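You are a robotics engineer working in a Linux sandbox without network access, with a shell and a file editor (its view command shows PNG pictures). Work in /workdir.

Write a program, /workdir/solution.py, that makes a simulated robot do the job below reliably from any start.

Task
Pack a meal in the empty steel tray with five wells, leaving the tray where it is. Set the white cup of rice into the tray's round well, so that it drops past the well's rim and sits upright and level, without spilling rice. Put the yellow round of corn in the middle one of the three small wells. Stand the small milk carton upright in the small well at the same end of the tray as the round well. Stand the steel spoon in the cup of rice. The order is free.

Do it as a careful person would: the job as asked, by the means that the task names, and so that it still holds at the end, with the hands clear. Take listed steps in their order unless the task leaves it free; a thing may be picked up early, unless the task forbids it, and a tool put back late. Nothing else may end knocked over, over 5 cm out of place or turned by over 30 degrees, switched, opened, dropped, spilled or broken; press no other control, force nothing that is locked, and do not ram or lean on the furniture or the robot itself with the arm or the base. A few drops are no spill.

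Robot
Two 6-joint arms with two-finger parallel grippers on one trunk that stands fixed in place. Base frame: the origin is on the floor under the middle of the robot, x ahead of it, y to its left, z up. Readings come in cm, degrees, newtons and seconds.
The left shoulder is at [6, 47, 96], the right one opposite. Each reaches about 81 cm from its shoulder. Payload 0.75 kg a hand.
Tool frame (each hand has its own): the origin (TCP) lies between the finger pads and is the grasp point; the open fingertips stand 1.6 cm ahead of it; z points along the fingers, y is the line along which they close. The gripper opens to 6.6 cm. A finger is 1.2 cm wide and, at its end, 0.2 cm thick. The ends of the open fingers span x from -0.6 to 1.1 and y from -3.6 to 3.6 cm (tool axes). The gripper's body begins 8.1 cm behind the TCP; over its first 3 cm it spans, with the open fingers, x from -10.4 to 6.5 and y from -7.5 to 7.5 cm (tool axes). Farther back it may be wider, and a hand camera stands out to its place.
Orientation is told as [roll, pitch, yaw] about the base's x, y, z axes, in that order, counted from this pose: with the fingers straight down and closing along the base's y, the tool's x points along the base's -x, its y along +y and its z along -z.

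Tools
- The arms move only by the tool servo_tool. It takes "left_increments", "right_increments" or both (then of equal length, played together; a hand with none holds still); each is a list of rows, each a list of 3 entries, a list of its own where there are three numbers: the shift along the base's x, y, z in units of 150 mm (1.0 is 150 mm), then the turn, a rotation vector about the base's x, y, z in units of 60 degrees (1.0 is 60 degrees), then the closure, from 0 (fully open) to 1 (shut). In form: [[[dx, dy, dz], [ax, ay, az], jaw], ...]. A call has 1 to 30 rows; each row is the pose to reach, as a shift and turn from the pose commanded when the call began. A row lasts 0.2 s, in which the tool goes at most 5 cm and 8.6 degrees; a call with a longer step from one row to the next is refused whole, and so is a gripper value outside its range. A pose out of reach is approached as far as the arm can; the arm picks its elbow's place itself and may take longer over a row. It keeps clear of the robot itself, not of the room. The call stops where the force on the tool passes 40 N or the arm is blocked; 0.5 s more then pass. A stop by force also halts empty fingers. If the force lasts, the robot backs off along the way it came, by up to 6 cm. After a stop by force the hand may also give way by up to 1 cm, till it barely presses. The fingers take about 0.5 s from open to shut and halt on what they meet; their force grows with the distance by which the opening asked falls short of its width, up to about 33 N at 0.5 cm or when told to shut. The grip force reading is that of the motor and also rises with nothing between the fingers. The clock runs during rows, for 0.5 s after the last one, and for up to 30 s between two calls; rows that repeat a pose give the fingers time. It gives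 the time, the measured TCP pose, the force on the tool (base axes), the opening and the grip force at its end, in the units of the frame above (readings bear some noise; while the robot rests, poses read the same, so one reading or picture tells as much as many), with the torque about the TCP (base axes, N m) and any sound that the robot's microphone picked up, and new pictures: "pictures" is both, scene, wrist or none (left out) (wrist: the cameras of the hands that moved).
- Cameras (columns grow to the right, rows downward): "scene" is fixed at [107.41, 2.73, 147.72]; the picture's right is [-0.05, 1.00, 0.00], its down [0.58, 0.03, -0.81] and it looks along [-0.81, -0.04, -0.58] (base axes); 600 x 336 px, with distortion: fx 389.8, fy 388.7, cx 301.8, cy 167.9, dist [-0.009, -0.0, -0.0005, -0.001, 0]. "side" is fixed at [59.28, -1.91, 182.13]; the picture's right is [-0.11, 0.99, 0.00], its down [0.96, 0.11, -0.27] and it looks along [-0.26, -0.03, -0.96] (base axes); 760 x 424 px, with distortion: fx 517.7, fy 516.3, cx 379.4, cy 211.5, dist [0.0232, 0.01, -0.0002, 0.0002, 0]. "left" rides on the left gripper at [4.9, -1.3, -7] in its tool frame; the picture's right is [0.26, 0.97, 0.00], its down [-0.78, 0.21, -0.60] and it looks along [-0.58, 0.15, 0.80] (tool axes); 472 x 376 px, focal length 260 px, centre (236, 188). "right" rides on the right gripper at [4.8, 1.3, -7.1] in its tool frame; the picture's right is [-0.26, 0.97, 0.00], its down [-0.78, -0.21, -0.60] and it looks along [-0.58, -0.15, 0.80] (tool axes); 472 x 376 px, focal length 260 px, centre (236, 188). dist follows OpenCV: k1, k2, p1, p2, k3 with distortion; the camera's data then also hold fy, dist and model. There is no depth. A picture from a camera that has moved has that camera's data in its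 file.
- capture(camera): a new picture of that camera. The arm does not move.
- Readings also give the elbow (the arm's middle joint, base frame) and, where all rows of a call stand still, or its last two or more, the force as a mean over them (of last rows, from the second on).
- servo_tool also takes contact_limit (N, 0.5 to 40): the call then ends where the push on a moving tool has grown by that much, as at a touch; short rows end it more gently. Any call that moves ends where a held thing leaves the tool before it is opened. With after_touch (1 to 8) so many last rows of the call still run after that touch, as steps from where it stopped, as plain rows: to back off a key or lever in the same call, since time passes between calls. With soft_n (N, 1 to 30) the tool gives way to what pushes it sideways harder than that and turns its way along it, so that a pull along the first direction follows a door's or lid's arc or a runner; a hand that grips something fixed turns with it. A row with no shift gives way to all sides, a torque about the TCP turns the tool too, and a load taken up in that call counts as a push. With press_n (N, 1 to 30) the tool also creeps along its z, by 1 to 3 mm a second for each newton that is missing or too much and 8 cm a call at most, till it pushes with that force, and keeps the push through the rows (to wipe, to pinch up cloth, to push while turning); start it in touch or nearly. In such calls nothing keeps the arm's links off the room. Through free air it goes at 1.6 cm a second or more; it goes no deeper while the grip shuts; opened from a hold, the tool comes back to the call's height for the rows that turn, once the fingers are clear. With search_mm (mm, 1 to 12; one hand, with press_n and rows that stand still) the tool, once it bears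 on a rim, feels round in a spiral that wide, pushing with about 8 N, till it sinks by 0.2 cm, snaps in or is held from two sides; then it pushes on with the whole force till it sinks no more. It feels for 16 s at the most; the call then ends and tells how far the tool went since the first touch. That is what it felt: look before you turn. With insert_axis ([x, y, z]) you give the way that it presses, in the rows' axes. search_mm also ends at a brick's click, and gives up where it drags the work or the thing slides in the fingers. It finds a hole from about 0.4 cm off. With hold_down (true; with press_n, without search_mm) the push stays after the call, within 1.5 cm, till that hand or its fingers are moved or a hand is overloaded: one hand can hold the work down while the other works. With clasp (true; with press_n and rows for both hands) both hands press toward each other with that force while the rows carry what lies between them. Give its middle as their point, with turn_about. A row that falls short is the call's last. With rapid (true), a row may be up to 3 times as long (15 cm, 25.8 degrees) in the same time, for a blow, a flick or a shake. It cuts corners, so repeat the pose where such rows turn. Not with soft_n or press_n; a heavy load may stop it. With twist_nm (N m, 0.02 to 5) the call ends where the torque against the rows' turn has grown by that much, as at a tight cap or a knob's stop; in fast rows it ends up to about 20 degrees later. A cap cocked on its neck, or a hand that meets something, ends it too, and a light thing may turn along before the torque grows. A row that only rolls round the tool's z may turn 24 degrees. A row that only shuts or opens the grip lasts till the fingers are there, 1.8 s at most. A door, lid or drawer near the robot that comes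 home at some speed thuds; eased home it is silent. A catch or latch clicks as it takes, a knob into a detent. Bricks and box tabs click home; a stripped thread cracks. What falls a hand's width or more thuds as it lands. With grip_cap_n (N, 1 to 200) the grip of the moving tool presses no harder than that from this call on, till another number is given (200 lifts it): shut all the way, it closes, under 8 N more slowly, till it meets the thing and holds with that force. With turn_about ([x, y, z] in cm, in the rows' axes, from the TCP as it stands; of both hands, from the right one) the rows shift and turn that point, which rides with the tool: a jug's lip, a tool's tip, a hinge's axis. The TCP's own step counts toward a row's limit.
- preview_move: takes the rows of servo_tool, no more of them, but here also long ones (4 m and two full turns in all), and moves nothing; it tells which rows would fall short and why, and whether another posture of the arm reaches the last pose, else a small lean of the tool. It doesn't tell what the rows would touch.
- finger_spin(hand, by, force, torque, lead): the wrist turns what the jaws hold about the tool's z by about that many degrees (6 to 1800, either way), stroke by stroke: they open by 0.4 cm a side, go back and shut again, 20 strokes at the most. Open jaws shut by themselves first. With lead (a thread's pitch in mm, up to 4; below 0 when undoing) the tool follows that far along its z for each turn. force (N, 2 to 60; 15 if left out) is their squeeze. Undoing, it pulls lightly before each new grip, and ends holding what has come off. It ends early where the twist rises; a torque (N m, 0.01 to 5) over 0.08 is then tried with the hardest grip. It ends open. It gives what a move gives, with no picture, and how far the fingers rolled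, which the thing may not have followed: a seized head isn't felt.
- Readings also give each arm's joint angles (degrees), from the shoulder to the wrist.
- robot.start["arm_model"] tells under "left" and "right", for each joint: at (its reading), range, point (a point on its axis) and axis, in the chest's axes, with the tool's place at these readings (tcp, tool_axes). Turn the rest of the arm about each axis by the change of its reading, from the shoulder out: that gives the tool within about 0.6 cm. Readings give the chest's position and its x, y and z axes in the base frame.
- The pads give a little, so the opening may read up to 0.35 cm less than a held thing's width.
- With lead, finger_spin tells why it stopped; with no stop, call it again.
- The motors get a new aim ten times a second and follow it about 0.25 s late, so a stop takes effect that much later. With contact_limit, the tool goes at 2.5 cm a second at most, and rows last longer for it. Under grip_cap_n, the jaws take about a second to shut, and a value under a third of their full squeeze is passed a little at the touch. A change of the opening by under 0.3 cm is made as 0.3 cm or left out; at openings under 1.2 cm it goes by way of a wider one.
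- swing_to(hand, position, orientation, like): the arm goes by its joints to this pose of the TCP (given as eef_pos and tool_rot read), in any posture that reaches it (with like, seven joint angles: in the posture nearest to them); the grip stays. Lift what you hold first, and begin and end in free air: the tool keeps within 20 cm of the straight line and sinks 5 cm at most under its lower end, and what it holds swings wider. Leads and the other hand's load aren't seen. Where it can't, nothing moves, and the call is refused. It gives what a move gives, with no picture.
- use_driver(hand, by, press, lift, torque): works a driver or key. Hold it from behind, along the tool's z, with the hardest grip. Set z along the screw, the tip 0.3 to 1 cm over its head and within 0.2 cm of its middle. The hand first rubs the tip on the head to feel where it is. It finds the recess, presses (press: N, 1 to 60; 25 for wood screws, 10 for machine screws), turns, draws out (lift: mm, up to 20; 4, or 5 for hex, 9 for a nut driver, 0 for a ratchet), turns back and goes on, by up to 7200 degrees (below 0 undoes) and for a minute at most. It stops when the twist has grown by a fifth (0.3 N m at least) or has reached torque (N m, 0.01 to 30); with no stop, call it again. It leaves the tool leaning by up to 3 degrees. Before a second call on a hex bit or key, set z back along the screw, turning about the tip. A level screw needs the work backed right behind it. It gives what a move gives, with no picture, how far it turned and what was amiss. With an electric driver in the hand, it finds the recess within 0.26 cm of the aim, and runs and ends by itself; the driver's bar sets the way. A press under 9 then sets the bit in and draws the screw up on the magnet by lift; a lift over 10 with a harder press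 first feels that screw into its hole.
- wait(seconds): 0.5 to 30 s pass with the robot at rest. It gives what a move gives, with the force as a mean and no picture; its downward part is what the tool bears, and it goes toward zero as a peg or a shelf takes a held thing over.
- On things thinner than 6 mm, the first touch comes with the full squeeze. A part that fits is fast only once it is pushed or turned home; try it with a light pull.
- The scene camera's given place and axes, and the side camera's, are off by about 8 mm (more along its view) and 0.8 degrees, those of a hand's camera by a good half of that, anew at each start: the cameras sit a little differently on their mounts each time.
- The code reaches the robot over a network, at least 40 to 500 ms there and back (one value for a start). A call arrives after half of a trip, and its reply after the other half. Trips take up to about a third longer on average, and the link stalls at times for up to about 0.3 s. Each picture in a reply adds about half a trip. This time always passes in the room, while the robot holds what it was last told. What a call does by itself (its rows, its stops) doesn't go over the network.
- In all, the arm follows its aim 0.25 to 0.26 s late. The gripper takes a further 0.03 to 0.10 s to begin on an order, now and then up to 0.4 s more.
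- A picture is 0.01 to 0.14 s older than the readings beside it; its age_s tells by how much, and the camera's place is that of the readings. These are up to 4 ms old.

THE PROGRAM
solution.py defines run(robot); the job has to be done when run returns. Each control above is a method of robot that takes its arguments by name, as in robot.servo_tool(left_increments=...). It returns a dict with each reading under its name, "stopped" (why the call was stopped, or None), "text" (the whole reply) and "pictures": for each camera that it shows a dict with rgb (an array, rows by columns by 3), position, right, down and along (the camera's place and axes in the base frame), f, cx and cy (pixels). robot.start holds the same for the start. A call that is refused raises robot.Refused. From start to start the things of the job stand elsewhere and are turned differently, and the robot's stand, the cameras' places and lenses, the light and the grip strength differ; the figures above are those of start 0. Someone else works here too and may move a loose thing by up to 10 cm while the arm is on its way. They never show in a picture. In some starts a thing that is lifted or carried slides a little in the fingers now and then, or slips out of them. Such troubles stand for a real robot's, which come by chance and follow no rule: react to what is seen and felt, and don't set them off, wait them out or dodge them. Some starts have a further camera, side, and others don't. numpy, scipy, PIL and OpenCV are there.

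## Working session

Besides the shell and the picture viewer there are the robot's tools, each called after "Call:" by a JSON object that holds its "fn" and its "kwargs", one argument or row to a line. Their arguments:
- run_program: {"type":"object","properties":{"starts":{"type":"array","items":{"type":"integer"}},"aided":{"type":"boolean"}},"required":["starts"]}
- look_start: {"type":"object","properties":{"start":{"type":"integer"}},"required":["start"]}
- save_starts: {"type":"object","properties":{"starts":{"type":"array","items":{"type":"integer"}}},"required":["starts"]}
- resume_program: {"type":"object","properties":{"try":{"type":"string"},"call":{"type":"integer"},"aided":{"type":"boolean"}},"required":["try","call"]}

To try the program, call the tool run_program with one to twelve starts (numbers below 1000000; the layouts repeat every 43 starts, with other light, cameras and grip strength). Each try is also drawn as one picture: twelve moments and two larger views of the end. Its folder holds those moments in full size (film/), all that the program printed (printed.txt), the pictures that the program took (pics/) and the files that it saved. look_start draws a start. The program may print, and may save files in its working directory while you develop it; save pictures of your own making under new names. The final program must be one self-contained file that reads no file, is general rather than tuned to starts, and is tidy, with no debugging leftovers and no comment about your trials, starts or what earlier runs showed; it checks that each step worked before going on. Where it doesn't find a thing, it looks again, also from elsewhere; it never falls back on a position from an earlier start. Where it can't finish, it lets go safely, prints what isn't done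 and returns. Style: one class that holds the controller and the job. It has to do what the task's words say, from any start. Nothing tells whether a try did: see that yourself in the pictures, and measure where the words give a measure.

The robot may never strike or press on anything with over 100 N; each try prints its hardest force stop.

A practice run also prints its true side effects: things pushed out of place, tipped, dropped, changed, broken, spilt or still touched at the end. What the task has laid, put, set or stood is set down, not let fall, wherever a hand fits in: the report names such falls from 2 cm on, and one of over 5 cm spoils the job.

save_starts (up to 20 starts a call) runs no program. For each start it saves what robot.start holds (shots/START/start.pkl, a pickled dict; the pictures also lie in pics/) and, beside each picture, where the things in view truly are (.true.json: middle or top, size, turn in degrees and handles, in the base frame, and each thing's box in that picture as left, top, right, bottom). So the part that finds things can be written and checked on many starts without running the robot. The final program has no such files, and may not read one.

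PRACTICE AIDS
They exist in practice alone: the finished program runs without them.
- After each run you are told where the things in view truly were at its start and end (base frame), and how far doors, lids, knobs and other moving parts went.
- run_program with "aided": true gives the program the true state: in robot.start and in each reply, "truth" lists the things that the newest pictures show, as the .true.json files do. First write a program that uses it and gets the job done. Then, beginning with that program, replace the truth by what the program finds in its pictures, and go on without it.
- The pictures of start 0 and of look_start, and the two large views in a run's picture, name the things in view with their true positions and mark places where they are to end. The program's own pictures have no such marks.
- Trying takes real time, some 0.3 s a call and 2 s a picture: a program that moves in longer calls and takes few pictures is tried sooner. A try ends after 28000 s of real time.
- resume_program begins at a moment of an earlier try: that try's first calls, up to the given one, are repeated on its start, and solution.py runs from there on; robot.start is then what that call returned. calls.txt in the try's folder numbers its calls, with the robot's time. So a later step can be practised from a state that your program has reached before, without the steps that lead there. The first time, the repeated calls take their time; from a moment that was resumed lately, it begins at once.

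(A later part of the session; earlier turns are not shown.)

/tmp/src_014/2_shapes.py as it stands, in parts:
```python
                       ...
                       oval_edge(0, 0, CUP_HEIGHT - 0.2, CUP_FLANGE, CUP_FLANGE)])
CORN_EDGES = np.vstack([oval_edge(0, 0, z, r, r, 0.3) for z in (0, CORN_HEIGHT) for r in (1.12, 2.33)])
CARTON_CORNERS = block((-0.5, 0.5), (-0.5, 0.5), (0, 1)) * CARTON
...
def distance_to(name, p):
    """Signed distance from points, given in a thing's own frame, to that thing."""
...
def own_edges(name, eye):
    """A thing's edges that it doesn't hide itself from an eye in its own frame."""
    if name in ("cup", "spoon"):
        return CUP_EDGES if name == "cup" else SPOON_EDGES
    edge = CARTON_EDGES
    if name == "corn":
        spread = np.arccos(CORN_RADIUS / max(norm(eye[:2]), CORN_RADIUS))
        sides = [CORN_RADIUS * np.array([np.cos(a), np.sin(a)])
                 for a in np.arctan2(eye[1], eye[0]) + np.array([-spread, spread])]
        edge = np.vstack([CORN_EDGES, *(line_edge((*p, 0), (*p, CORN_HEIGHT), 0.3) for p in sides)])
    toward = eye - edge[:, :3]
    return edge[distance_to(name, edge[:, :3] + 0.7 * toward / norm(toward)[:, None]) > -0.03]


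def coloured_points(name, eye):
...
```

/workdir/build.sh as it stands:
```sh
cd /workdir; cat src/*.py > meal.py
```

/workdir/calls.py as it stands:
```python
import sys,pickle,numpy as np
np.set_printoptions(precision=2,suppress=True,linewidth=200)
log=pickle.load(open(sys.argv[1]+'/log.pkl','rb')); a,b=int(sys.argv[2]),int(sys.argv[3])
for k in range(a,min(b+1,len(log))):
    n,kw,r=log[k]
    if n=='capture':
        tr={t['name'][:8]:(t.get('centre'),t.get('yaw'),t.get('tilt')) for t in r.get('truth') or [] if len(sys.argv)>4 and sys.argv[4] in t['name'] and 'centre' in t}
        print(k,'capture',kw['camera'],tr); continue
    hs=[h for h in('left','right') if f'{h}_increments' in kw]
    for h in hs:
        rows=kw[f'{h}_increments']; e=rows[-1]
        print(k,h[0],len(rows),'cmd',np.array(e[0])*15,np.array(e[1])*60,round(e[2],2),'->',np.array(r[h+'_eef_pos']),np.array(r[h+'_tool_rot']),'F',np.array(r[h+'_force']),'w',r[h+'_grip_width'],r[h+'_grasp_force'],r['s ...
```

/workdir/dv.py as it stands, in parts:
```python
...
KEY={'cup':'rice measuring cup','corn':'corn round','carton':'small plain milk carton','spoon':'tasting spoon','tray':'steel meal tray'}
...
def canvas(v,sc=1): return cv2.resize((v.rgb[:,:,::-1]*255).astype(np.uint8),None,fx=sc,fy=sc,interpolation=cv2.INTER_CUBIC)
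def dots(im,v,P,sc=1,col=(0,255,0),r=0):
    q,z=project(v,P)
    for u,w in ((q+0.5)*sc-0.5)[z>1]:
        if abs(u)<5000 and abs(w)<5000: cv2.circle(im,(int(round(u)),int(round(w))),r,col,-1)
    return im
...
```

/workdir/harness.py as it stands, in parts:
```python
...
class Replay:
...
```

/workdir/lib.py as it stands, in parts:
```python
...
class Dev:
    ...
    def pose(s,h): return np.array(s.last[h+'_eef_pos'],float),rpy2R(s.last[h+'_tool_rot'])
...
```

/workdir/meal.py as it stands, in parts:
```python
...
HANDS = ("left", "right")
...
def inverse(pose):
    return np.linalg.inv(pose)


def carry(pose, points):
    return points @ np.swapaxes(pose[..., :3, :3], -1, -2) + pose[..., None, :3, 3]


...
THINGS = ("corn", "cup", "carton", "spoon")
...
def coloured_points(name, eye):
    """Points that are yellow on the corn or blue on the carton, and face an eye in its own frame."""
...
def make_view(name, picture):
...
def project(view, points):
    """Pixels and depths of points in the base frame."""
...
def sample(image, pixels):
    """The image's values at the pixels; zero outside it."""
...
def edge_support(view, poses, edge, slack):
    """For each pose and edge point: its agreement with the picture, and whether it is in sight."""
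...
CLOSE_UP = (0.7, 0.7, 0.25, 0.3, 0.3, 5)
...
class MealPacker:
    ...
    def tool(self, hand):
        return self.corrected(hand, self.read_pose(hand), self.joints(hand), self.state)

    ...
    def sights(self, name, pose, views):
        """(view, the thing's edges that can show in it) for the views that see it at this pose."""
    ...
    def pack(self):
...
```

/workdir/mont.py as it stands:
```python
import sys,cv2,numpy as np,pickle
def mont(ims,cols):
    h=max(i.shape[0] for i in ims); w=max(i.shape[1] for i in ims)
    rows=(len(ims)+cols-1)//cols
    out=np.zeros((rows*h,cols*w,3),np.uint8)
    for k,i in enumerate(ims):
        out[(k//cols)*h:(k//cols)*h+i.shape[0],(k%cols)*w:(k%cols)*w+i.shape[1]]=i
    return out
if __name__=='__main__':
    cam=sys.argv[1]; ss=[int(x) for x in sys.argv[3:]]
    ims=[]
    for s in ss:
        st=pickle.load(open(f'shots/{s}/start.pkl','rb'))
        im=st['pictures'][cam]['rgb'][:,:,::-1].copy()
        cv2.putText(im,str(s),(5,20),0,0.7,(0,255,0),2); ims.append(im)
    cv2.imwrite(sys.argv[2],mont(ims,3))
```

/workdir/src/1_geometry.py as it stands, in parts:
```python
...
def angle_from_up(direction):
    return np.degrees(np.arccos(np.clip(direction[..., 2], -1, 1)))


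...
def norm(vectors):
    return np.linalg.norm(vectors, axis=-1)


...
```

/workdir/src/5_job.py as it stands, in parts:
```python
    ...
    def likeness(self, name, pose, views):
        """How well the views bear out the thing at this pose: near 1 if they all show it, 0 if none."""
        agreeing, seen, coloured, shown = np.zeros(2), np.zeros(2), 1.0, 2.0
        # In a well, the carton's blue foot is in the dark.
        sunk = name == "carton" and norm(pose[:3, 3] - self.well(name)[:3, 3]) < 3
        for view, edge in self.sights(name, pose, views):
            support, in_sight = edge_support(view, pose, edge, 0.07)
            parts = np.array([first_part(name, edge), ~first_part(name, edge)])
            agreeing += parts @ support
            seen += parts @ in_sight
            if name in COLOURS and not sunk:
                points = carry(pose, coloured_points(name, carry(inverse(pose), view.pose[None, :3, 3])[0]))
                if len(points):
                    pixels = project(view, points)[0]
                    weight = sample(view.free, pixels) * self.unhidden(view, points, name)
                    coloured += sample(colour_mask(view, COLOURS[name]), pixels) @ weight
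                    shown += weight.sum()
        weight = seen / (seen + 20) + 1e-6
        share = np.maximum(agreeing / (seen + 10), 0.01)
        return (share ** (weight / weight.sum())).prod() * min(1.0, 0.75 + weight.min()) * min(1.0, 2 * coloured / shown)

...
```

View /workdir/v/c.png

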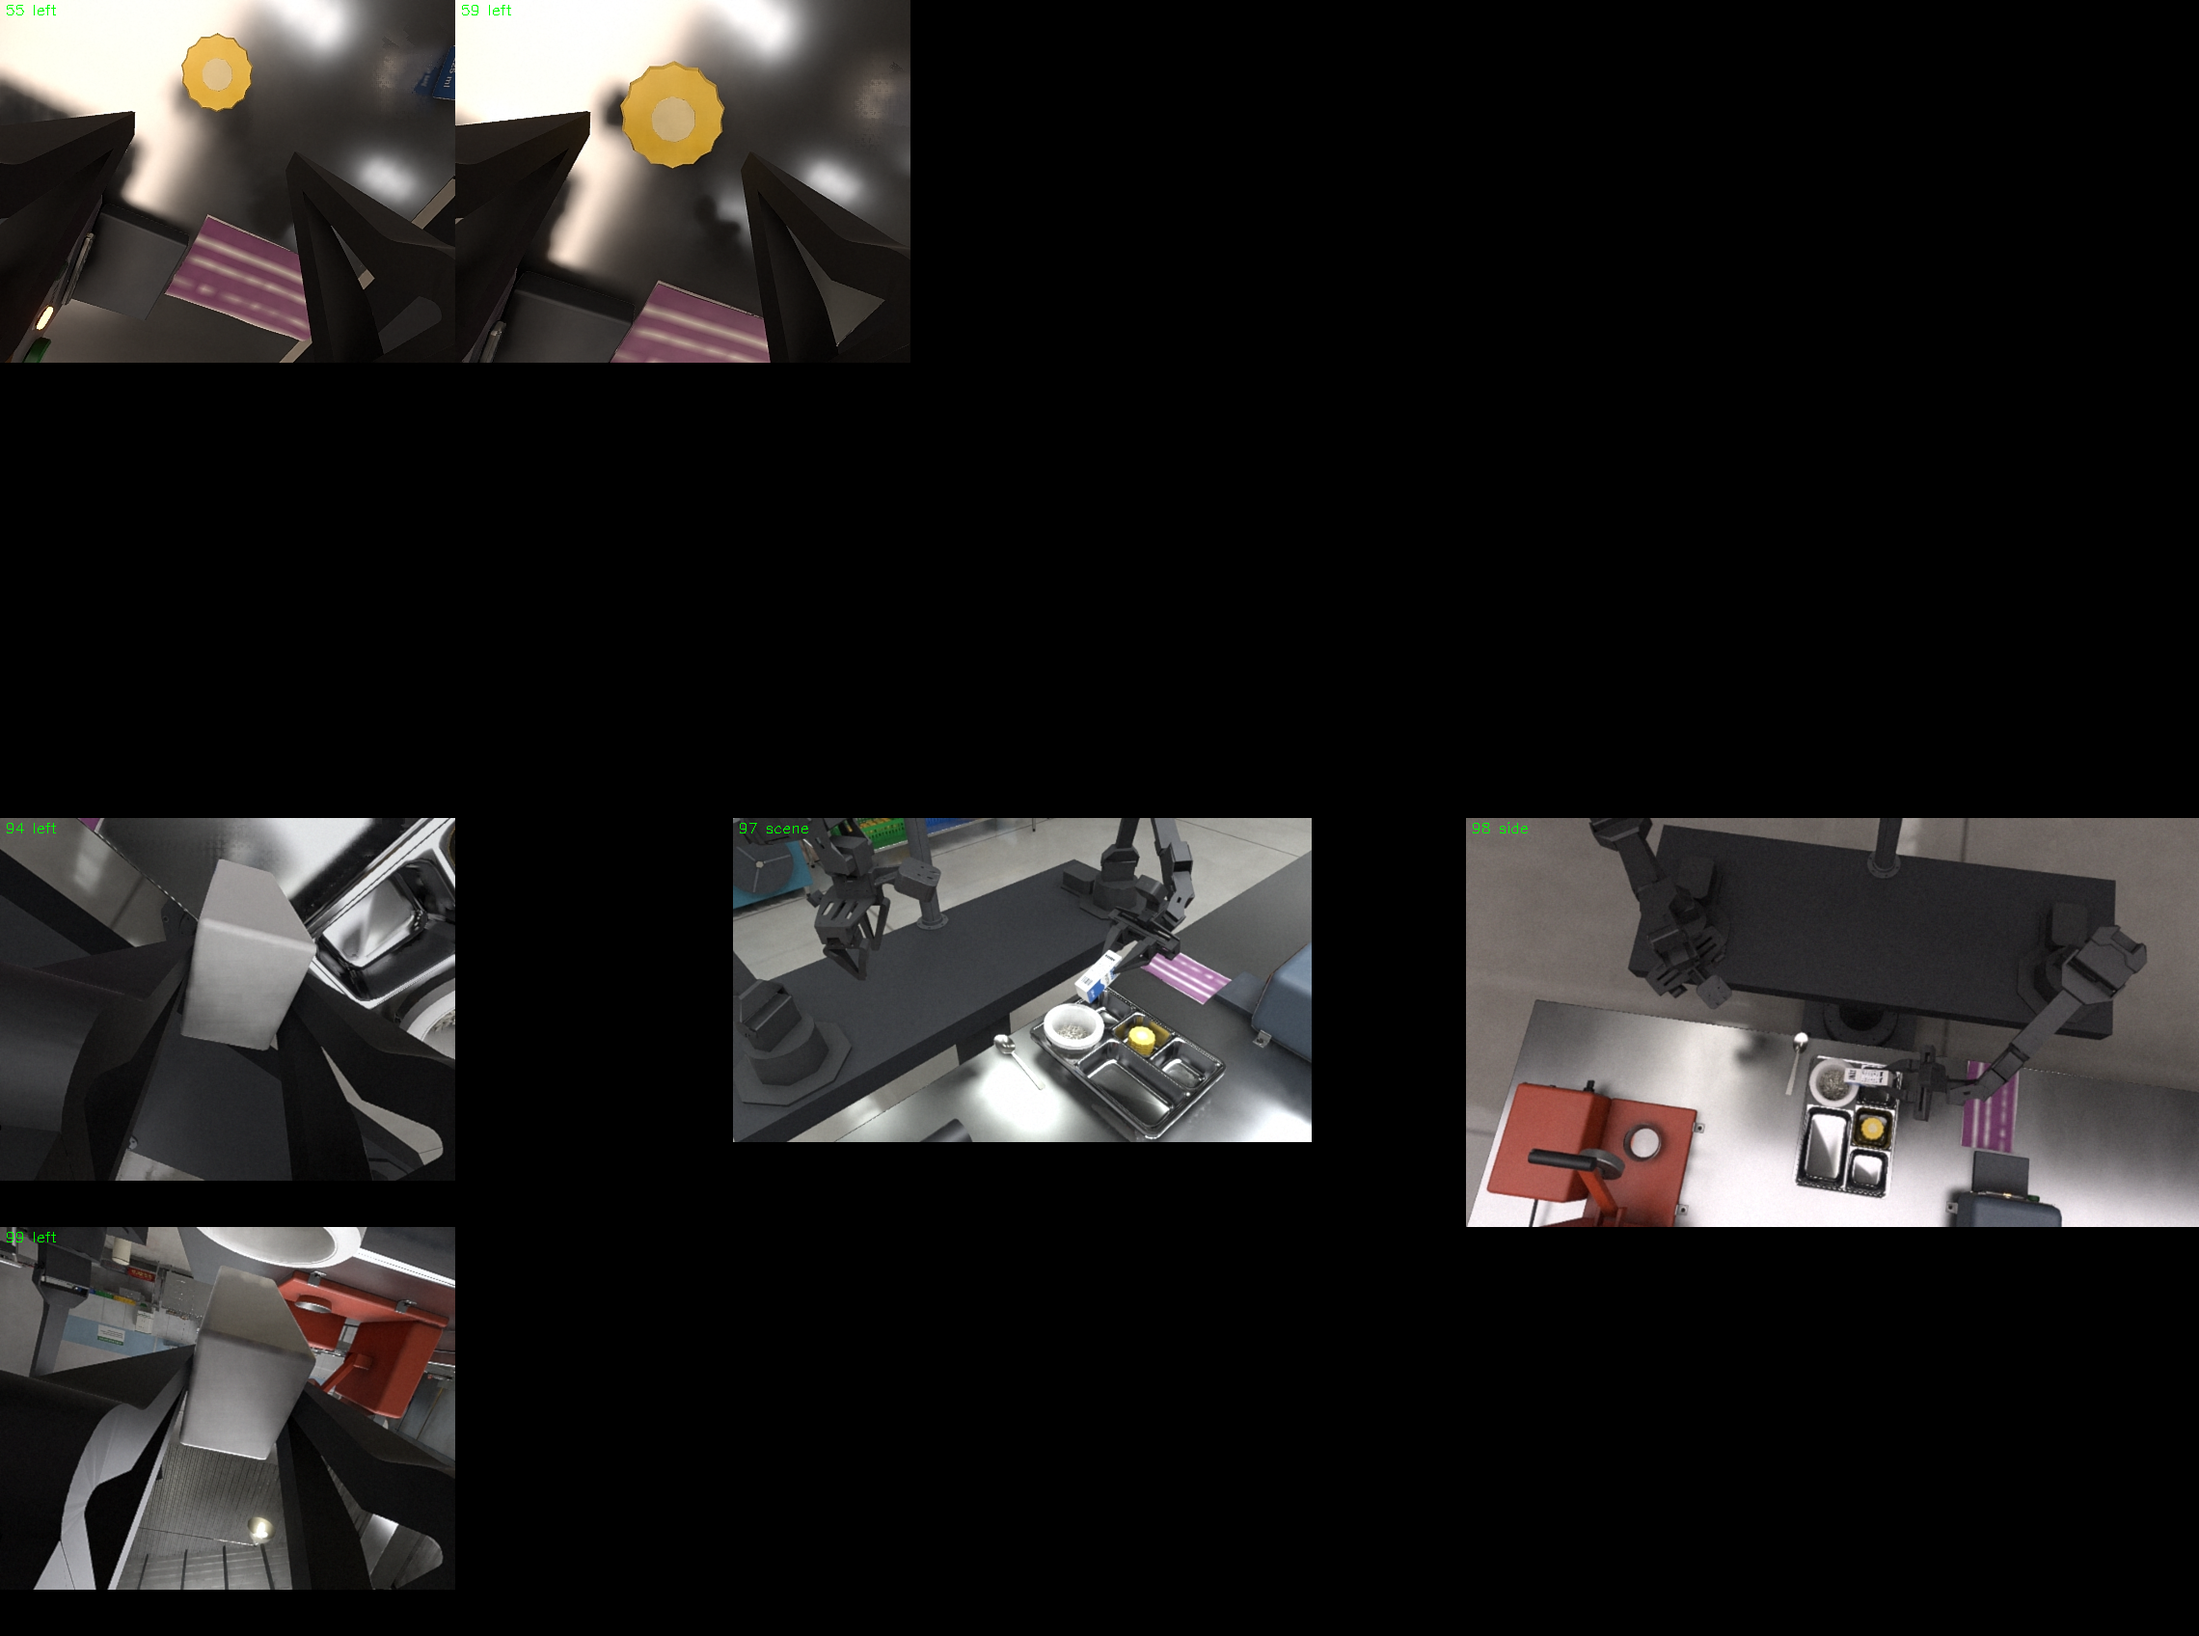

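```bash
cd /workdir && cp meal.py /tmp/meal_015.py && cat > t25.py <<'E'
"""dumps the state and the views at each look of recorded runs (replayed with the code of that run)"""
import sys,importlib.util
spec=importlib.util.spec_from_file_location('meal',sys.argv[1]); meal=importlib.util.module_from_spec(spec); sys.modules['meal']=meal; spec.loader.exec_module(meal)
from dv import *
import io,contextlib,copy,inspect as I
os.makedirs('/tmp/looks',exist_ok=True)
def slim(v):
    return dict(name=v.name,rgb=cv2.imencode('.png',(v.rgb*255+.5).astype(np.uint8))[1],pose=v.pose,focal=v.focal,centre=v.centre,lens=v.lens,free=np.packbits(v.free>0.5))
class M(MealPacker):
    out=None
    def dump(s,kind,name,pose,views):
        s.out.append(dict(kind=kind,k=s.robot.k,name=name,pose=pose,poses=dict(s.poses),station=s.station,views=[slim(v) for v in views],truth=s.robot.truth.get(KEY[name]),
            tools={h:s.tool(h) for h in HANDS},held=dict(s.held)))
    def fit_thing(s,name,guess,views,spread):
        f=super().fit_thing(name,guess,views,spread)
        if I.stack()[1].function=='adjust': s.dump('adjust',name,f[0],views)
        return f
    def fit_settled(s,name,views):
        f=super().fit_settled(name,views); s.dump('settled',name,f[0],views); return f
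    def look_at_load(s,hand,views):
        n,ih=s.held[hand]; s.dump('load',n,s.tool(hand)@ih,views); super().look_at_load(hand,views)
    def search(s,name,views,within=True):
        f=super().search(name,views,within)
        if within is True: s.dump('search',name,f[0],views)
        return f
for run in sys.argv[2:]:
    r=harness.Replay(run); m=M(r); m.out=[]
    with contextlib.redirect_stdout(io.StringIO()):
        try: m.pack()
        except harness.End as e: print('diverged',run,e,file=sys.stderr)
    pickle.dump(m.out,open('/tmp/looks/'+run.split('/')[-1]+'.pkl','wb'))
E
cat >> dv.py <<'E'
def looks(pattern,kind=None,name=None):
    for f in sorted(glob.glob('/tmp/looks/'+pattern+'.pkl')):
        for L in pickle.load(open(f,'rb')):
            if (kind and L['kind']!=kind) or (name and L['name']!=name): continue
            views=[]
            for d in L['views']:
                rgb=cv2.imdecode(d['rgb'],1); P=d['pose']
                v=make_view(d['name'],dict(rgb=rgb,position=P[:3,3],right=P[:3,0],down=P[:3,1],along=P[:3,2],f=d['focal'][0],fy=d['focal'][1],cx=d['centre'][0],cy=d['centre'][1],dist=d['lens']))
                v.free=np.unpackbits(d['free'])[:rgb.shape[0]*rgb.shape[1]].reshape(rgb.shape[:2]).astype(np.float32); views.append(v)
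            m=MealPacker.__new__(MealPacker); m.poses=L['poses']; m.station=L['station']; m.held=L['held']; m.last_seen={}; m.tool=L['tools'].get; m.tries=dict.fromkeys(THINGS,1)
            yield Record(run=f.split('/')[-1][:-4],m=m,**{**L,'views':views})
E
python t25.py /tmp/meal_015.py runs/015_start{10,3,6,12} & python t25.py /tmp/meal_015.py runs/015_start{11,13,14,15}; wait; ls -la /tmp/looks | head -12
cat > t26.py <<'E'
from dv import *
ims=[]
for L in [L for L in looks('015_start10','adjust','corn') if L.k==59]+[L for L in looks('015_start11','load','carton') if L.k==94]:
    v=L.views[0]; pose=L.pose
    if L.kind=='load': pose,l=L.m.fit_thing(L.name,pose,L.views,(.3,.3,.3,2,2,2)); print(l)
    (v,edge),=L.m.sights(L.name,pose,L.views); im=canvas(v,2)
    for sl in (0.07,0.12,0.2):
        s,f=edge_support(v,pose,edge,sl); print(L.name,sl,len(edge),f.sum(),s.sum())
    s,f=edge_support(v,pose,edge,0.07); P=carry(pose,edge[:,:3])
    dots(im,v,P[s>0.4],2,(0,255,0),2); dots(im,v,P[(s<=0.4)&(f>0.5)],2,(0,0,255),2); ims.append(im)
    if L.name=='corn': print(sample(cv2.cvtColor(v.rgb,cv2.COLOR_RGB2HSV),project(v,carry(pose,coloured_points('corn',carry(inverse(pose),v.pose[None,:3,3])[0])))[0]).mean(0))
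cv2.imwrite('v/a.png',mont(ims,2))
E
python t26.py
```

```text
total 289328
drwxr-xr-x 2 agent agent     4096 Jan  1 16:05 .
drwxrwxrwt 7 root  root      4096 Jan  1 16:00 ..
-rw-r--r-- 1 agent agent 42745844 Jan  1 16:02 015_start10.pkl
-rw-r--r-- 1 agent agent 36687364 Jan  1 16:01 015_start11.pkl
-rw-r--r-- 1 agent agent 34527380 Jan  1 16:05 015_start12.pkl
-rw-r--r-- 1 agent agent 33140901 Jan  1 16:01 015_start13.pkl
-rw-r--r-- 1 agent agent 36030171 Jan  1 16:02 015_start14.pkl
-rw-r--r-- 1 agent agent 37640904 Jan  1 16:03 015_start15.pkl
-rw-r--r-- 1 agent agent 35712837 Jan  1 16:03 015_start3.pkl
-rw-r--r-- 1 agent agent 39766159 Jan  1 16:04 015_start6.pkl
corn 0.07 90 90.0 27.61052088855356
corn 0.12 90 90.0 36.057210000476495
corn 0.2 90 90.0 41.890264442358074
[41.27  0.72  0.81]
0.3402091183403413
carton 0.07 130 102.04492 45.628704962501665
carton 0.12 130 102.04492 59.18255601322285
carton 0.2 130 102.04492 68.88052197823521
```

View /workdir/v/a.png

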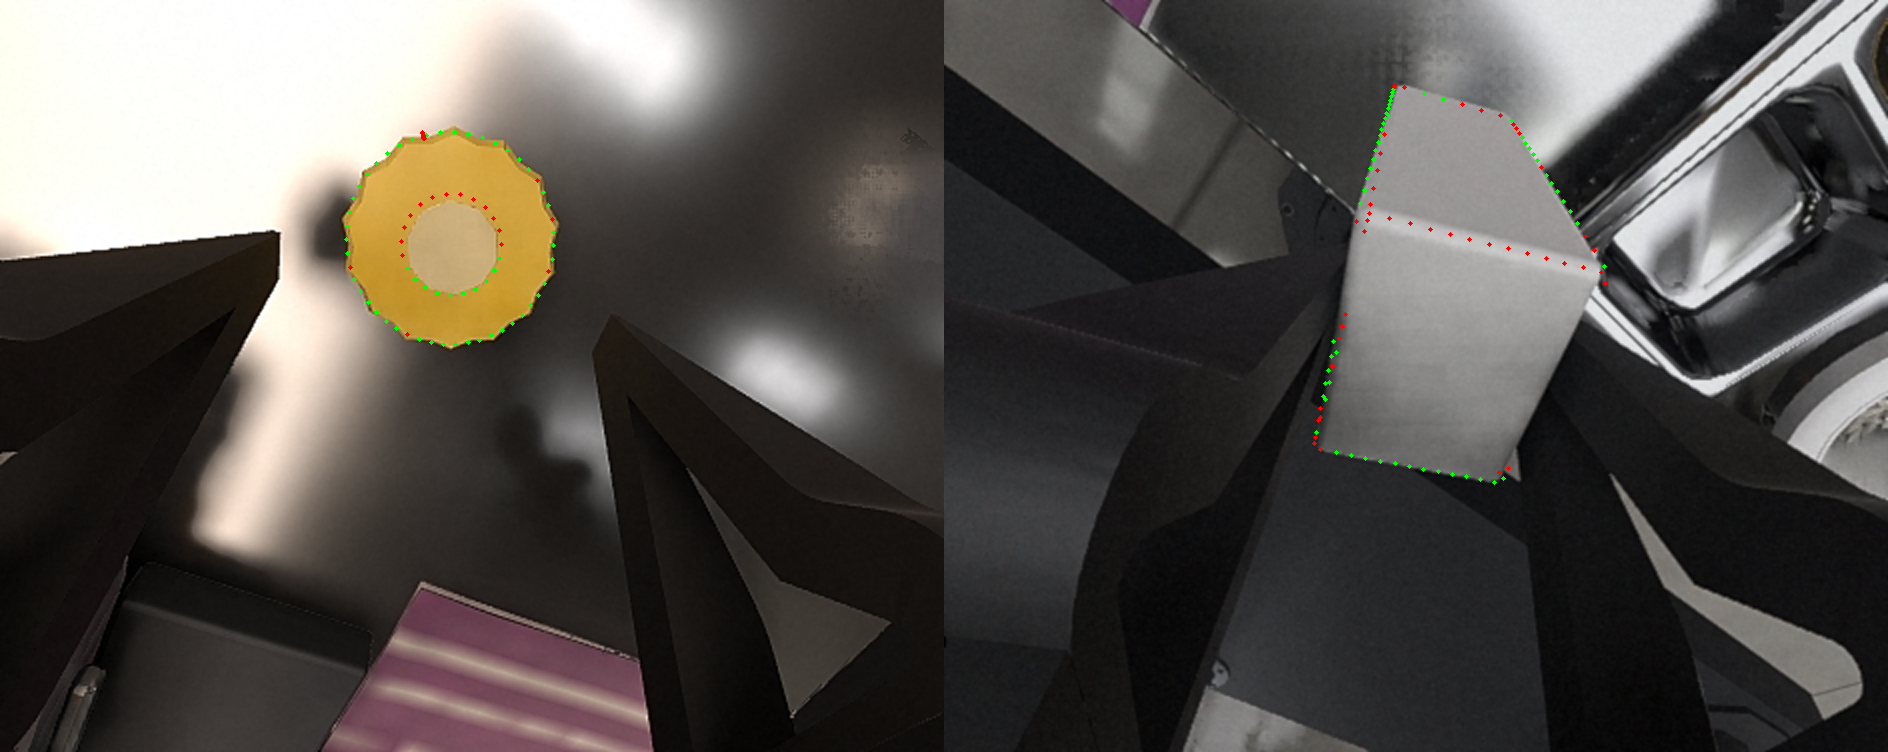

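```bash
cd /workdir && cat > t27.py <<'E'
from dv import *
import sys,collections
R=collections.defaultdict(list)
for L in looks('015*'):
    if L.kind=='search' and L.k>40: continue
    pose=L.pose
    if L.kind=='load': pose,l=L.m.fit_thing(L.name,pose,L.views,(.3,.3,.3,2,2,2))
    elif L.kind=='adjust': pose,l=L.m.fit_thing(L.name,pose,L.views,CLOSE_UP)
    else: l=L.m.likeness(L.name,pose,L.views)
    R[L.kind+('1' if L.kind=='load' and len(L.views)==1 else ''),L.name].append(l)
for k in sorted(R): a=np.sort(R[k]); print(k,len(a),a[:4],np.median(a).round(2))
E
python t27.py > /tmp/a &
sleep 3; python - <<'E'
def sub(f,a,b,n=1):
    s=open(f).read(); assert s.count(a)==1,(f,a,s.count(a)); open(f,'w').write(s.replace(a,b))
sub('/workdir/src/2_shapes.py','''    """A thing's edges that it doesn't hide itself from an eye in its own frame."""''','''    """A thing's edges that an eye in its own frame sees, and not end-on."""''')
sub('/workdir/src/2_shapes.py','''    toward = eye - edge[:, :3]
    return edge[distance_to(name, edge[:, :3] + 0.7 * toward / norm(toward)[:, None]) > -0.03]''','''    toward = eye - edge[:, :3]
    toward /= norm(toward)[:, None]
    end_on = abs((toward * edge[:, 3:]).sum(1)) > 0.95
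    return edge[(distance_to(name, edge[:, :3] + 0.7 * toward) > -0.03) & ~end_on]''')
sub('/workdir/src/2_shapes.py','for r in (1.12, 2.33)','for r in (1.07, 2.33)')
sub('/workdir/src/5_job.py','edge_support(view, pose, edge, 0.07)','edge_support(view, pose, edge, 0.1)')
E
sh build.sh; python t27.py > /tmp/b; wait; paste /tmp/a /tmp/b
```

```text
('adjust', 'carton') 16 [0.34 0.38 0.48 0.54] 0.58	('adjust', 'carton') 16 [0.34 0.38 0.49 0.55] 0.62
('adjust', 'corn') 30 [0.15 0.16 0.16 0.16] 0.46	('adjust', 'corn') 30 [0.57 0.57 0.58 0.58] 0.59
('adjust', 'cup') 18 [0.44 0.48 0.49 0.51] 0.62	('adjust', 'cup') 18 [0.51 0.51 0.54 0.59] 0.65
('adjust', 'spoon') 18 [0.34 0.4  0.48 0.49] 0.57	('adjust', 'spoon') 18 [0.42 0.42 0.5  0.51] 0.6
('load', 'carton') 9 [0.02 0.19 0.31 0.31] 0.36	('load', 'carton') 9 [0.03 0.24 0.36 0.37] 0.38
('load', 'corn') 8 [0.45 0.45 0.5  0.51] 0.51	('load', 'corn') 8 [0.52 0.54 0.56 0.59] 0.6
('load', 'cup') 9 [0.16 0.44 0.52 0.54] 0.54	('load', 'cup') 9 [0.17 0.46 0.54 0.56] 0.56
('load', 'spoon') 8 [0.22 0.33 0.39 0.41] 0.43	('load', 'spoon') 8 [0.23 0.33 0.41 0.42] 0.44
('load1', 'carton') 8 [0.34 0.34 0.48 0.52] 0.52	('load1', 'carton') 8 [0.42 0.55 0.56 0.56] 0.56
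('load1', 'corn') 8 [0.44 0.45 0.49 0.53] 0.53	('load1', 'corn') 8 [0.56 0.56 0.6  0.62] 0.63
('load1', 'cup') 9 [0.13 0.24 0.36 0.41] 0.43	('load1', 'cup') 9 [0.16 0.37 0.41 0.46] 0.5
('load1', 'spoon') 8 [0.4  0.51 0.51 0.53] 0.56	('load1', 'spoon') 8 [0.42 0.51 0.54 0.55] 0.59
('search', 'carton') 8 [0.37 0.45 0.45 0.51] 0.52	('search', 'carton') 8 [0.4  0.44 0.45 0.52] 0.52
('search', 'corn') 8 [0.49 0.52 0.53 0.57] 0.59	('search', 'corn') 8 [0.5  0.53 0.53 0.57] 0.6
('search', 'cup') 8 [0.52 0.56 0.6  0.61] 0.61	('search', 'cup') 8 [0.52 0.56 0.6  0.61] 0.61
('search', 'spoon') 8 [0.36 0.47 0.47 0.47] 0.48	('search', 'spoon') 8 [0.36 0.47 0.47 0.47] 0.48
('settled', 'carton') 16 [0.42 0.44 0.45 0.46] 0.5	('settled', 'carton') 16 [0.41 0.44 0.46 0.48] 0.5
('settled', 'corn') 30 [0.45 0.46 0.47 0.48] 0.58	('settled', 'corn') 30 [0.44 0.47 0.49 0.49] 0.59
('settled', 'cup') 25 [0.44 0.46 0.49 0.51] 0.58	('settled', 'cup') 25 [0.44 0.46 0.49 0.51] 0.58
('settled', 'spoon') 8 [0.32 0.32 0.33 0.34] 0.36	('settled', 'spoon') 8 [0.32 0.34 0.34 0.36] 0.39
```

```bash
cd /workdir && cat >> dv.py <<'E'
def overlay(L,pose,sc=1,crop=None):
    ims=[]
    for v,edge in L.m.sights(L.name,pose,L.views):
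        z=sc if v.name in HANDS else 3
        im=canvas(v,z); s,f=edge_support(v,pose,edge,0.1); P=carry(pose,edge[:,:3])
        dots(im,v,P[s>0.4],z,(0,255,0),1); dots(im,v,P[(s<=0.4)&(f>0.5)],z,(0,0,255),1)
        c=(project(v,P)[0].mean(0)*z).astype(int); h=170; im=np.pad(im,((h,h),(h,h),(0,0))); c=np.clip(c,0,(im.shape[1]-2*h,im.shape[0]-2*h))
        im=im[c[1]:c[1]+2*h,c[0]:c[0]+2*h].copy(); cv2.putText(im,f'{L.run[4:]} {L.k} {L.kind} {v.name}',(3,12),0,0.45,(0,255,255),1); ims.append(im)
    return ims
E
cat > t28.py <<'E'
from dv import *
ims=[]
for L in looks('015*'):
    if L.kind=='load': pose,l=L.m.fit_thing(L.name,L.pose,L.views,(.3,.3,.3,2,2,2))
    elif L.kind=='adjust': pose,l=L.m.fit_thing(L.name,L.pose,L.views,CLOSE_UP)
    else: continue
    if l<0.36 and not (L.run[-2:]=='11' and L.k==99): print(L.run,L.k,L.name,l); ims+=overlay(L,pose)
cv2.imwrite('v/a.png',mont(ims,5))
E
python t28.py
```

```text
015_start10 196 carton 0.3431447620130941
015_start10 246 spoon 0.32927255241857556
015_start11 104 carton 0.3585971983715628
015_start13 109 carton 0.23529753776703627
015_start14 67 cup 0.16032555702946918
015_start14 71 cup 0.16856192525742578
015_start14 161 spoon 0.2289773249560417
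```

View /workdir/v/a.png

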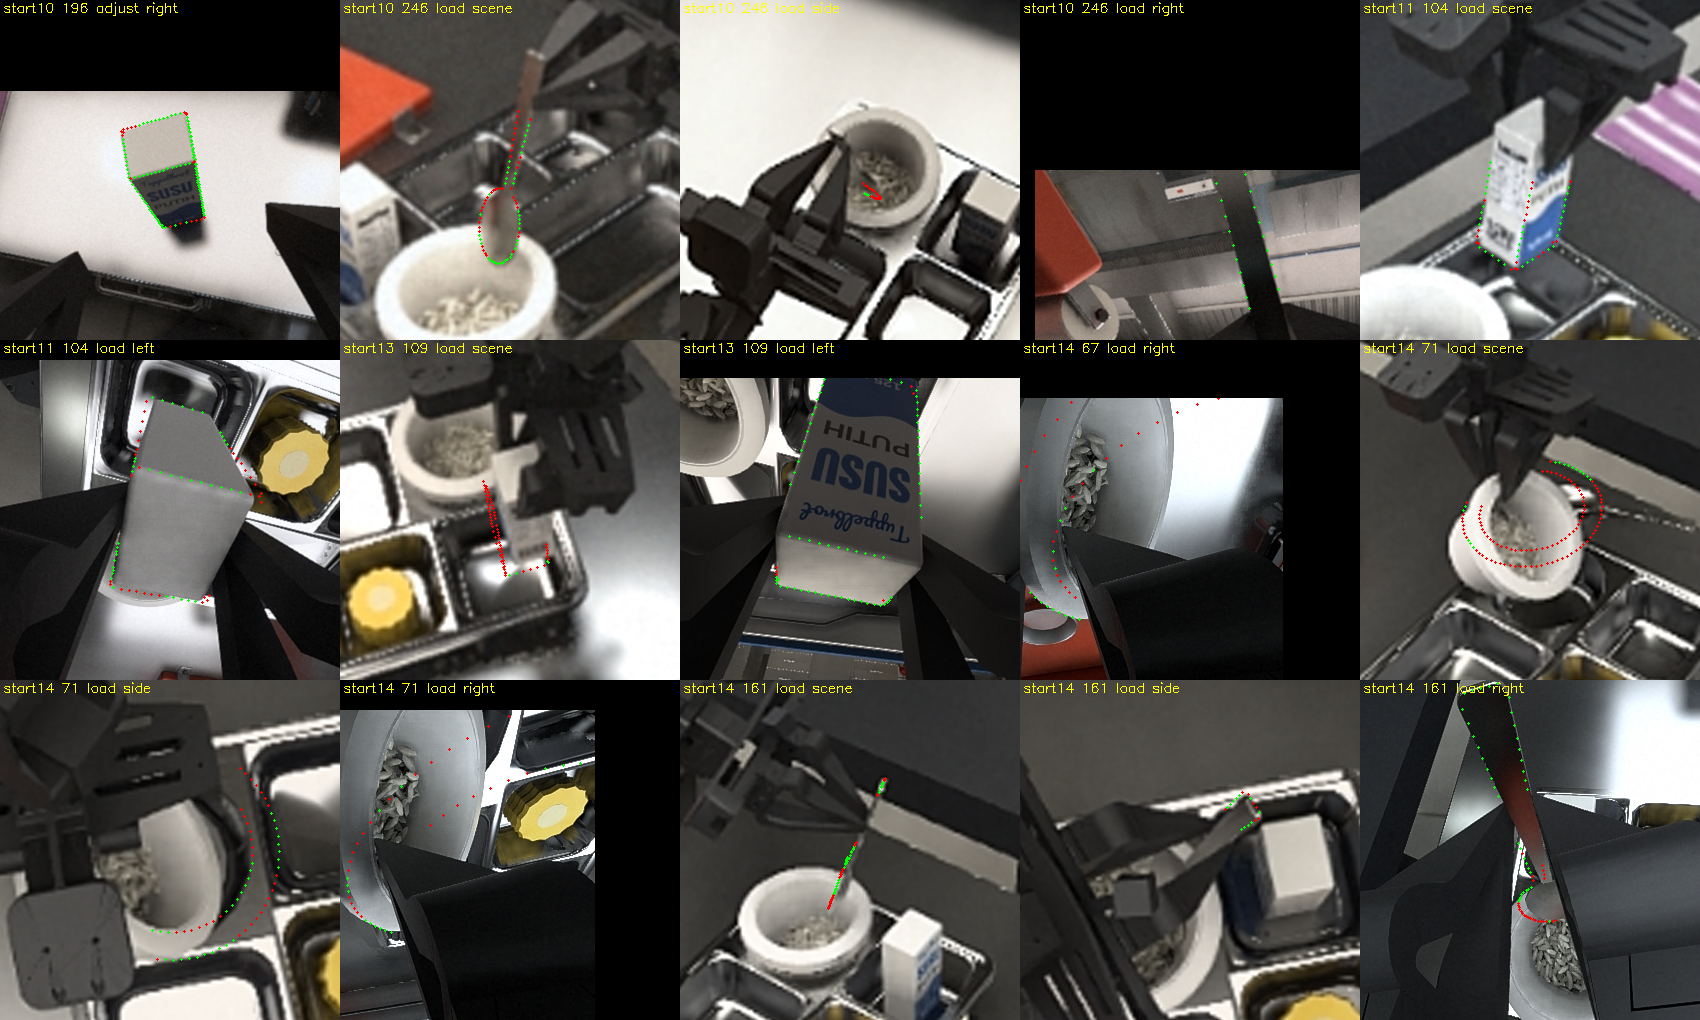

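```bash
cd /workdir && grep -n "cup" runs/015_start14/out.txt | cut -c1-190 | head -12; python calls.py runs/015_start14 61 82 cup| cut -c1-200; grep -h "shut cup\|load cup" runs/01[1-5]*/out.txt | sed 's/.*shut cup/shut/; s/.*load cup.*TRUE d\[.*\] y[-0-9]* \(t[0-9]*\) \([0-9.]*\) .* \([0-9.]*\)$/\1 w\3/' | tr '\n' ' ' | sed 's/shut/\n/g' | head -60
```

```text
2:[26 t60] believe cup [ 38.59 -25.06  88.55] y-0 t0 TRUE d[ 0.19 -0.16  0.05] y37 t0 0.65
18:[54 t118] plan cup right m1.00 pick[ 38.72 -29.56  91.96] t15 put[46.89 -9.38 92.21] t15 e0 
19:[58 t130] rival cup [ 38.8  -25.19  88.53] y-0 t0 TRUE d[ 0.4  -0.29  0.03] y37 t0 0.44
20:[58 t130] believe cup [ 38.55 -25.13  88.93] y-0 t0 TRUE d[ 0.15 -0.23  0.43] y37 t0 0.64
21:[61 t134] rival cup [ 38.82 -25.19  88.52] y0 t0 TRUE d[ 0.42 -0.29  0.02] y37 t0 0.42
22:[61 t134] believe cup [ 38.58 -25.11  88.81] y0 t0 TRUE d[ 0.18 -0.21  0.31] y37 t0 0.57
23:[64 t140] at grip cup [-0.04  0.11  0.03 -0.07  0.25  0.14]
24:[65 t142] shut cup 1.57 23.30
25:[67 t144] load cup [ 38.26 -25.54  96.09] y-1 t2 TRUE d[-0.64  3.26  2.59] y26 t50 0.28 [0. 0. 0. 0. 0. 0.] 1.69
26:[71 t149] load cup [46.56 -4.82 95.91] y0 t1 TRUE d[-0.74  3.08  2.61] y27 t48 0.28 [0. 0. 0. 0. 0. 0.] 1.69
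27:[71 t149] put plan cup right m1.00 pick[46.71 -9.27 99.2 ] t14 put[46.89 -9.3  92.13] t15 e0 
28:[80 t164] at put cup [ 0.07 -0.11  0.7   0.35 -0.76 -0.53] 7.30
61 capture right {'rice mea': ([38.4, -24.9, 88.5], 37.0, 0), 'cup seal': ([65.2, -35.0, 110.3], None, None)}
62 r 3 cmd [0. 0. 0.] [0. 0. 0.] 0.3 -> [ 37.15 -29.5   95.94] [  1.7 -13.8  -3.4] F [1.4 1.6 4.2] w 4.6 0.1  
63 r 5 cmd [ 0.67 -0.02 -1.96] [-0.16 -0.08 -0.25] 0.3 -> [ 37.95 -29.4   94.13] [  1.6 -14.   -3.6] F [-0.1 -0.9  4.3] w 4.6 0.0  
64 r 5 cmd [ 0.39 -0.14 -2.08] [-0.07  0.1  -0.1 ] 0.3 -> [ 38.3  -29.45  92.09] [  1.4 -13.7  -3.6] F [0.8 1.6 7.3] w 4.6 0.0  
65 r 3 cmd [0. 0. 0.] [0. 0. 0.] 1.0 -> [ 38.32 -29.48  91.98] [  1.6 -13.8  -3.7] F [-0.8 -0.4  4.7] w 1.57 23.3  
66 r 10 cmd [0. 0. 9.] [0. 0. 0.] 1.0 -> [ 38.05 -29.73  99.35] [  0.2 -11.9  -3.6] F [  0.9  -1.1 -11.1] w 1.69 22.7  
67 capture right {'rice mea': ([38.9, -28.8, 93.5], 26.0, 50), 'cup seal': ([65.2, -35.0, 110.3], None, None)}
68 r 16 cmd [ 8.15 20.3  -1.52] [0.86 0.27 0.65] 1.0 -> [46.39 -9.21 99.04] [  2.  -12.9  -2.8] F [5.9 7.4 7.5] w 1.69 22.7  
69 capture scene {'rice mea': ([47.3, -8.0, 93.3], 27.0, 48), 'cup seal': ([48.7, -49.5, 89.0], None, None)}
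70 capture side {'rice mea': ([47.3, -8.0, 93.3], 27.0, 48), 'cup seal': ([48.7, -49.5, 89.0], None, None)}
71 capture right {'rice mea': ([47.3, -7.9, 93.3], 27.0, 48), 'cup seal': ([48.7, -49.5, 89.0], None, None)}
72 r 5 cmd [ 0.18 -0.04 -2.07] [-0.47 -0.54 -0.55] 1.0 -> [46.11 -8.37 97.92] [  3.  -14.2  -2.9] F [ 8.6 15.3 16.3] w 1.69 22.6  
73 r 2 cmd [ 0.45 -0.89 -0.96] [-1.39  0.82 -0.81] 1.0 -> [46.16 -8.44 97.9 ] [  3.  -14.3  -3. ] F [-0.7  9.5 16.5] w 1.69 22.6  
74 r 2 cmd [ 0.4  -0.82 -0.94] [-1.38  0.92 -0.71] 1.0 -> [ 47.5  -10.59  95.48] [ -0.6 -12.5  -4.5] F [1.7 2.9 5.5] w 1.61 22.3  
75 r 5 cmd [-0.94  1.33 -1.02] [ 2.01 -1.08  1.65] 1.0 -> [46.82 -9.96 93.3 ] [ -0.1 -13.   -3.5] F [13.4 12.1  7.2] w 1.44 23.2  
76 r 2 cmd [-0.27  0.68  1.16] [ 1.55 -0.55  0.41] 1.0 -> [46.27 -9.42 93.31] [  0.4 -12.3  -3.1] F [-5.9 -8.  -8.3] w 1.42 23.4  
77 r 2 cmd [ 0.28  0.14 -0.84] [ 1.03 -1.21 -0.11] 1.0 -> [46.61 -9.11 92.99] [  2.1 -13.8  -3.4] F [16.3 17.4  4.5] w 1.4 23.6  
78 r 2 cmd [-0.05 -0.19 -0.53] [-0.55  0.36 -0.29] 1.0 -> [46.61 -9.2  92.94] [  2.2 -14.   -3.4] F [5.6 4.8 1. ] w 1.4 23.1  
79 r 2 cmd [-0.05 -0.09 -0.48] [-0.63  0.56 -0.33] 1.0 -> [46.6  -9.33 92.81] [  1.9 -14.   -4.1] F [13.6 11.7  6.5] w 1.4 22.9  
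80 r 15 cmd [0. 0. 0.] [0. 0. 0.] 1.0 -> [46.63 -9.41 92.66] [  1.9 -14.2  -4.2] F [10.6 11.3  7.3] w 1.39 23.1  
81 r 3 cmd [0. 0. 0.] [0. 0. 0.] 0.55 -> [46.46 -9.39 92.62] [  1.8 -13.7  -3.9] F [-4.5 -5.  -0.8] w 3.0 0.1  
82 r 10 cmd [0. 0. 9.] [0. 0. 0.] 0.55 -> [ 46.52  -9.28 101.11] [  1.6 -13.6  -3.9] F [-14.1 -16.6  -9.6] w 2.99 0.0  

 1.52 25.10 
 1.61 23.40 t6 w1.49 t3 w1.49 
 1.58 22.80 t8 w1.49 t5 w1.49 
 1.55 23.70 t3 w1.55 t6 w1.52 
 1.57 22.50 t5 w1.50 t3 w1.50 
 1.60 24.40 t6 w1.52 t2 w1.49 
 1.56 22.30 t2 w1.51 t5 w1.50 
 1.57 20.80 t11 w1.29 t13 w1.29 
 1.53 22.70 t6 w1.46 t5 w1.46 
 1.56 22.60 t5 w1.54 t4 w1.52 
 1.54 20.50 t0 w1.54 t2 w1.54 
 1.58 22.80 t6 w1.52 t4 w1.52 
 1.58 22.90 t7 w1.49 t5 w1.49 
 1.58 23.50 t2 w1.58 t3 w1.58 
 1.55 23.10 t6 w1.49 t3 w1.49 
 1.61 22.70 t1 w1.61 t4 w1.61 
 1.55 22.70 t7 w1.49 t4 w1.49 
 1.61 22.90 t5 w1.58 t4 w1.55 
 1.55 22.90 t5 w1.52 t1 w1.52 
 1.54 23.10 t5 w1.47 t4 w1.47 
 1.62 26.10 t6 w1.53 t4 w1.53 t4 w1.50 t5 w1.50 
 1.62 23.60 
 1.61 23.60 t2 w1.60 t6 w1.51 t5 w1.50 
 1.60 23.30 t1 w1.60 t6 w1.48 t5 w1.48 
 1.61 25.60 t2 w1.58 t5 w1.58 
 1.57 21.90 t5 w1.51 t2 w1.51 
 1.59 20.10 t2 w1.57 t4 w1.57 
 1.53 22.90 t5 w1.49 t4 w1.49 
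 1.58 25.30 t5 w1.55 t3 w1.55 
 1.53 20.70 t6 w1.50 t2 w1.50 
 1.57 23.30 t50 w1.69 t48 w1.69 
 1.53 27.60 t5 w1.50 t3 w1.50 
 1.58 23.10 t6 w1.52 t5 w1.52 
 1.58 23.10 t1 w1.58 t4 w1.58 
 1.67 23.80 t11 w1.53 t11 w1.53 
```

```bash
cd /workdir && cat > t28.py <<'E'
from dv import *
ims=[]
for L in looks('015*','settled','spoon'):
    l=L.m.likeness('spoon',L.pose,L.views); c=carry(L.pose,np.array([[0,0,.3]]))[0]
    print(L.run,round(l,2),c-L.truth['centre'],angle_from_up(-L.pose[:3,0]).round())
    if l<0.38: ims+=overlay(L,L.pose,2)
cv2.imwrite('v/a.png',mont(ims,6))
E
python t28.py
```

```text
015_start10 0.41 [0.66 0.03 0.34] 25.0
015_start11 0.43 [-0.1  -0.31 -0.09] 29.0
015_start12 0.36 [-0.64 -0.33  0.67] 24.0
015_start13 0.32 [1.06 0.69 1.51] 12.0
015_start14 0.55 [0.23 0.04 0.32] 29.0
015_start15 0.34 [ 0.04 -1.08 -0.09] 31.0
015_start3 0.34 [ 0.48 -0.02  0.7 ] 25.0
015_start6 0.45 [0.12 0.07 0.46] 19.0
```

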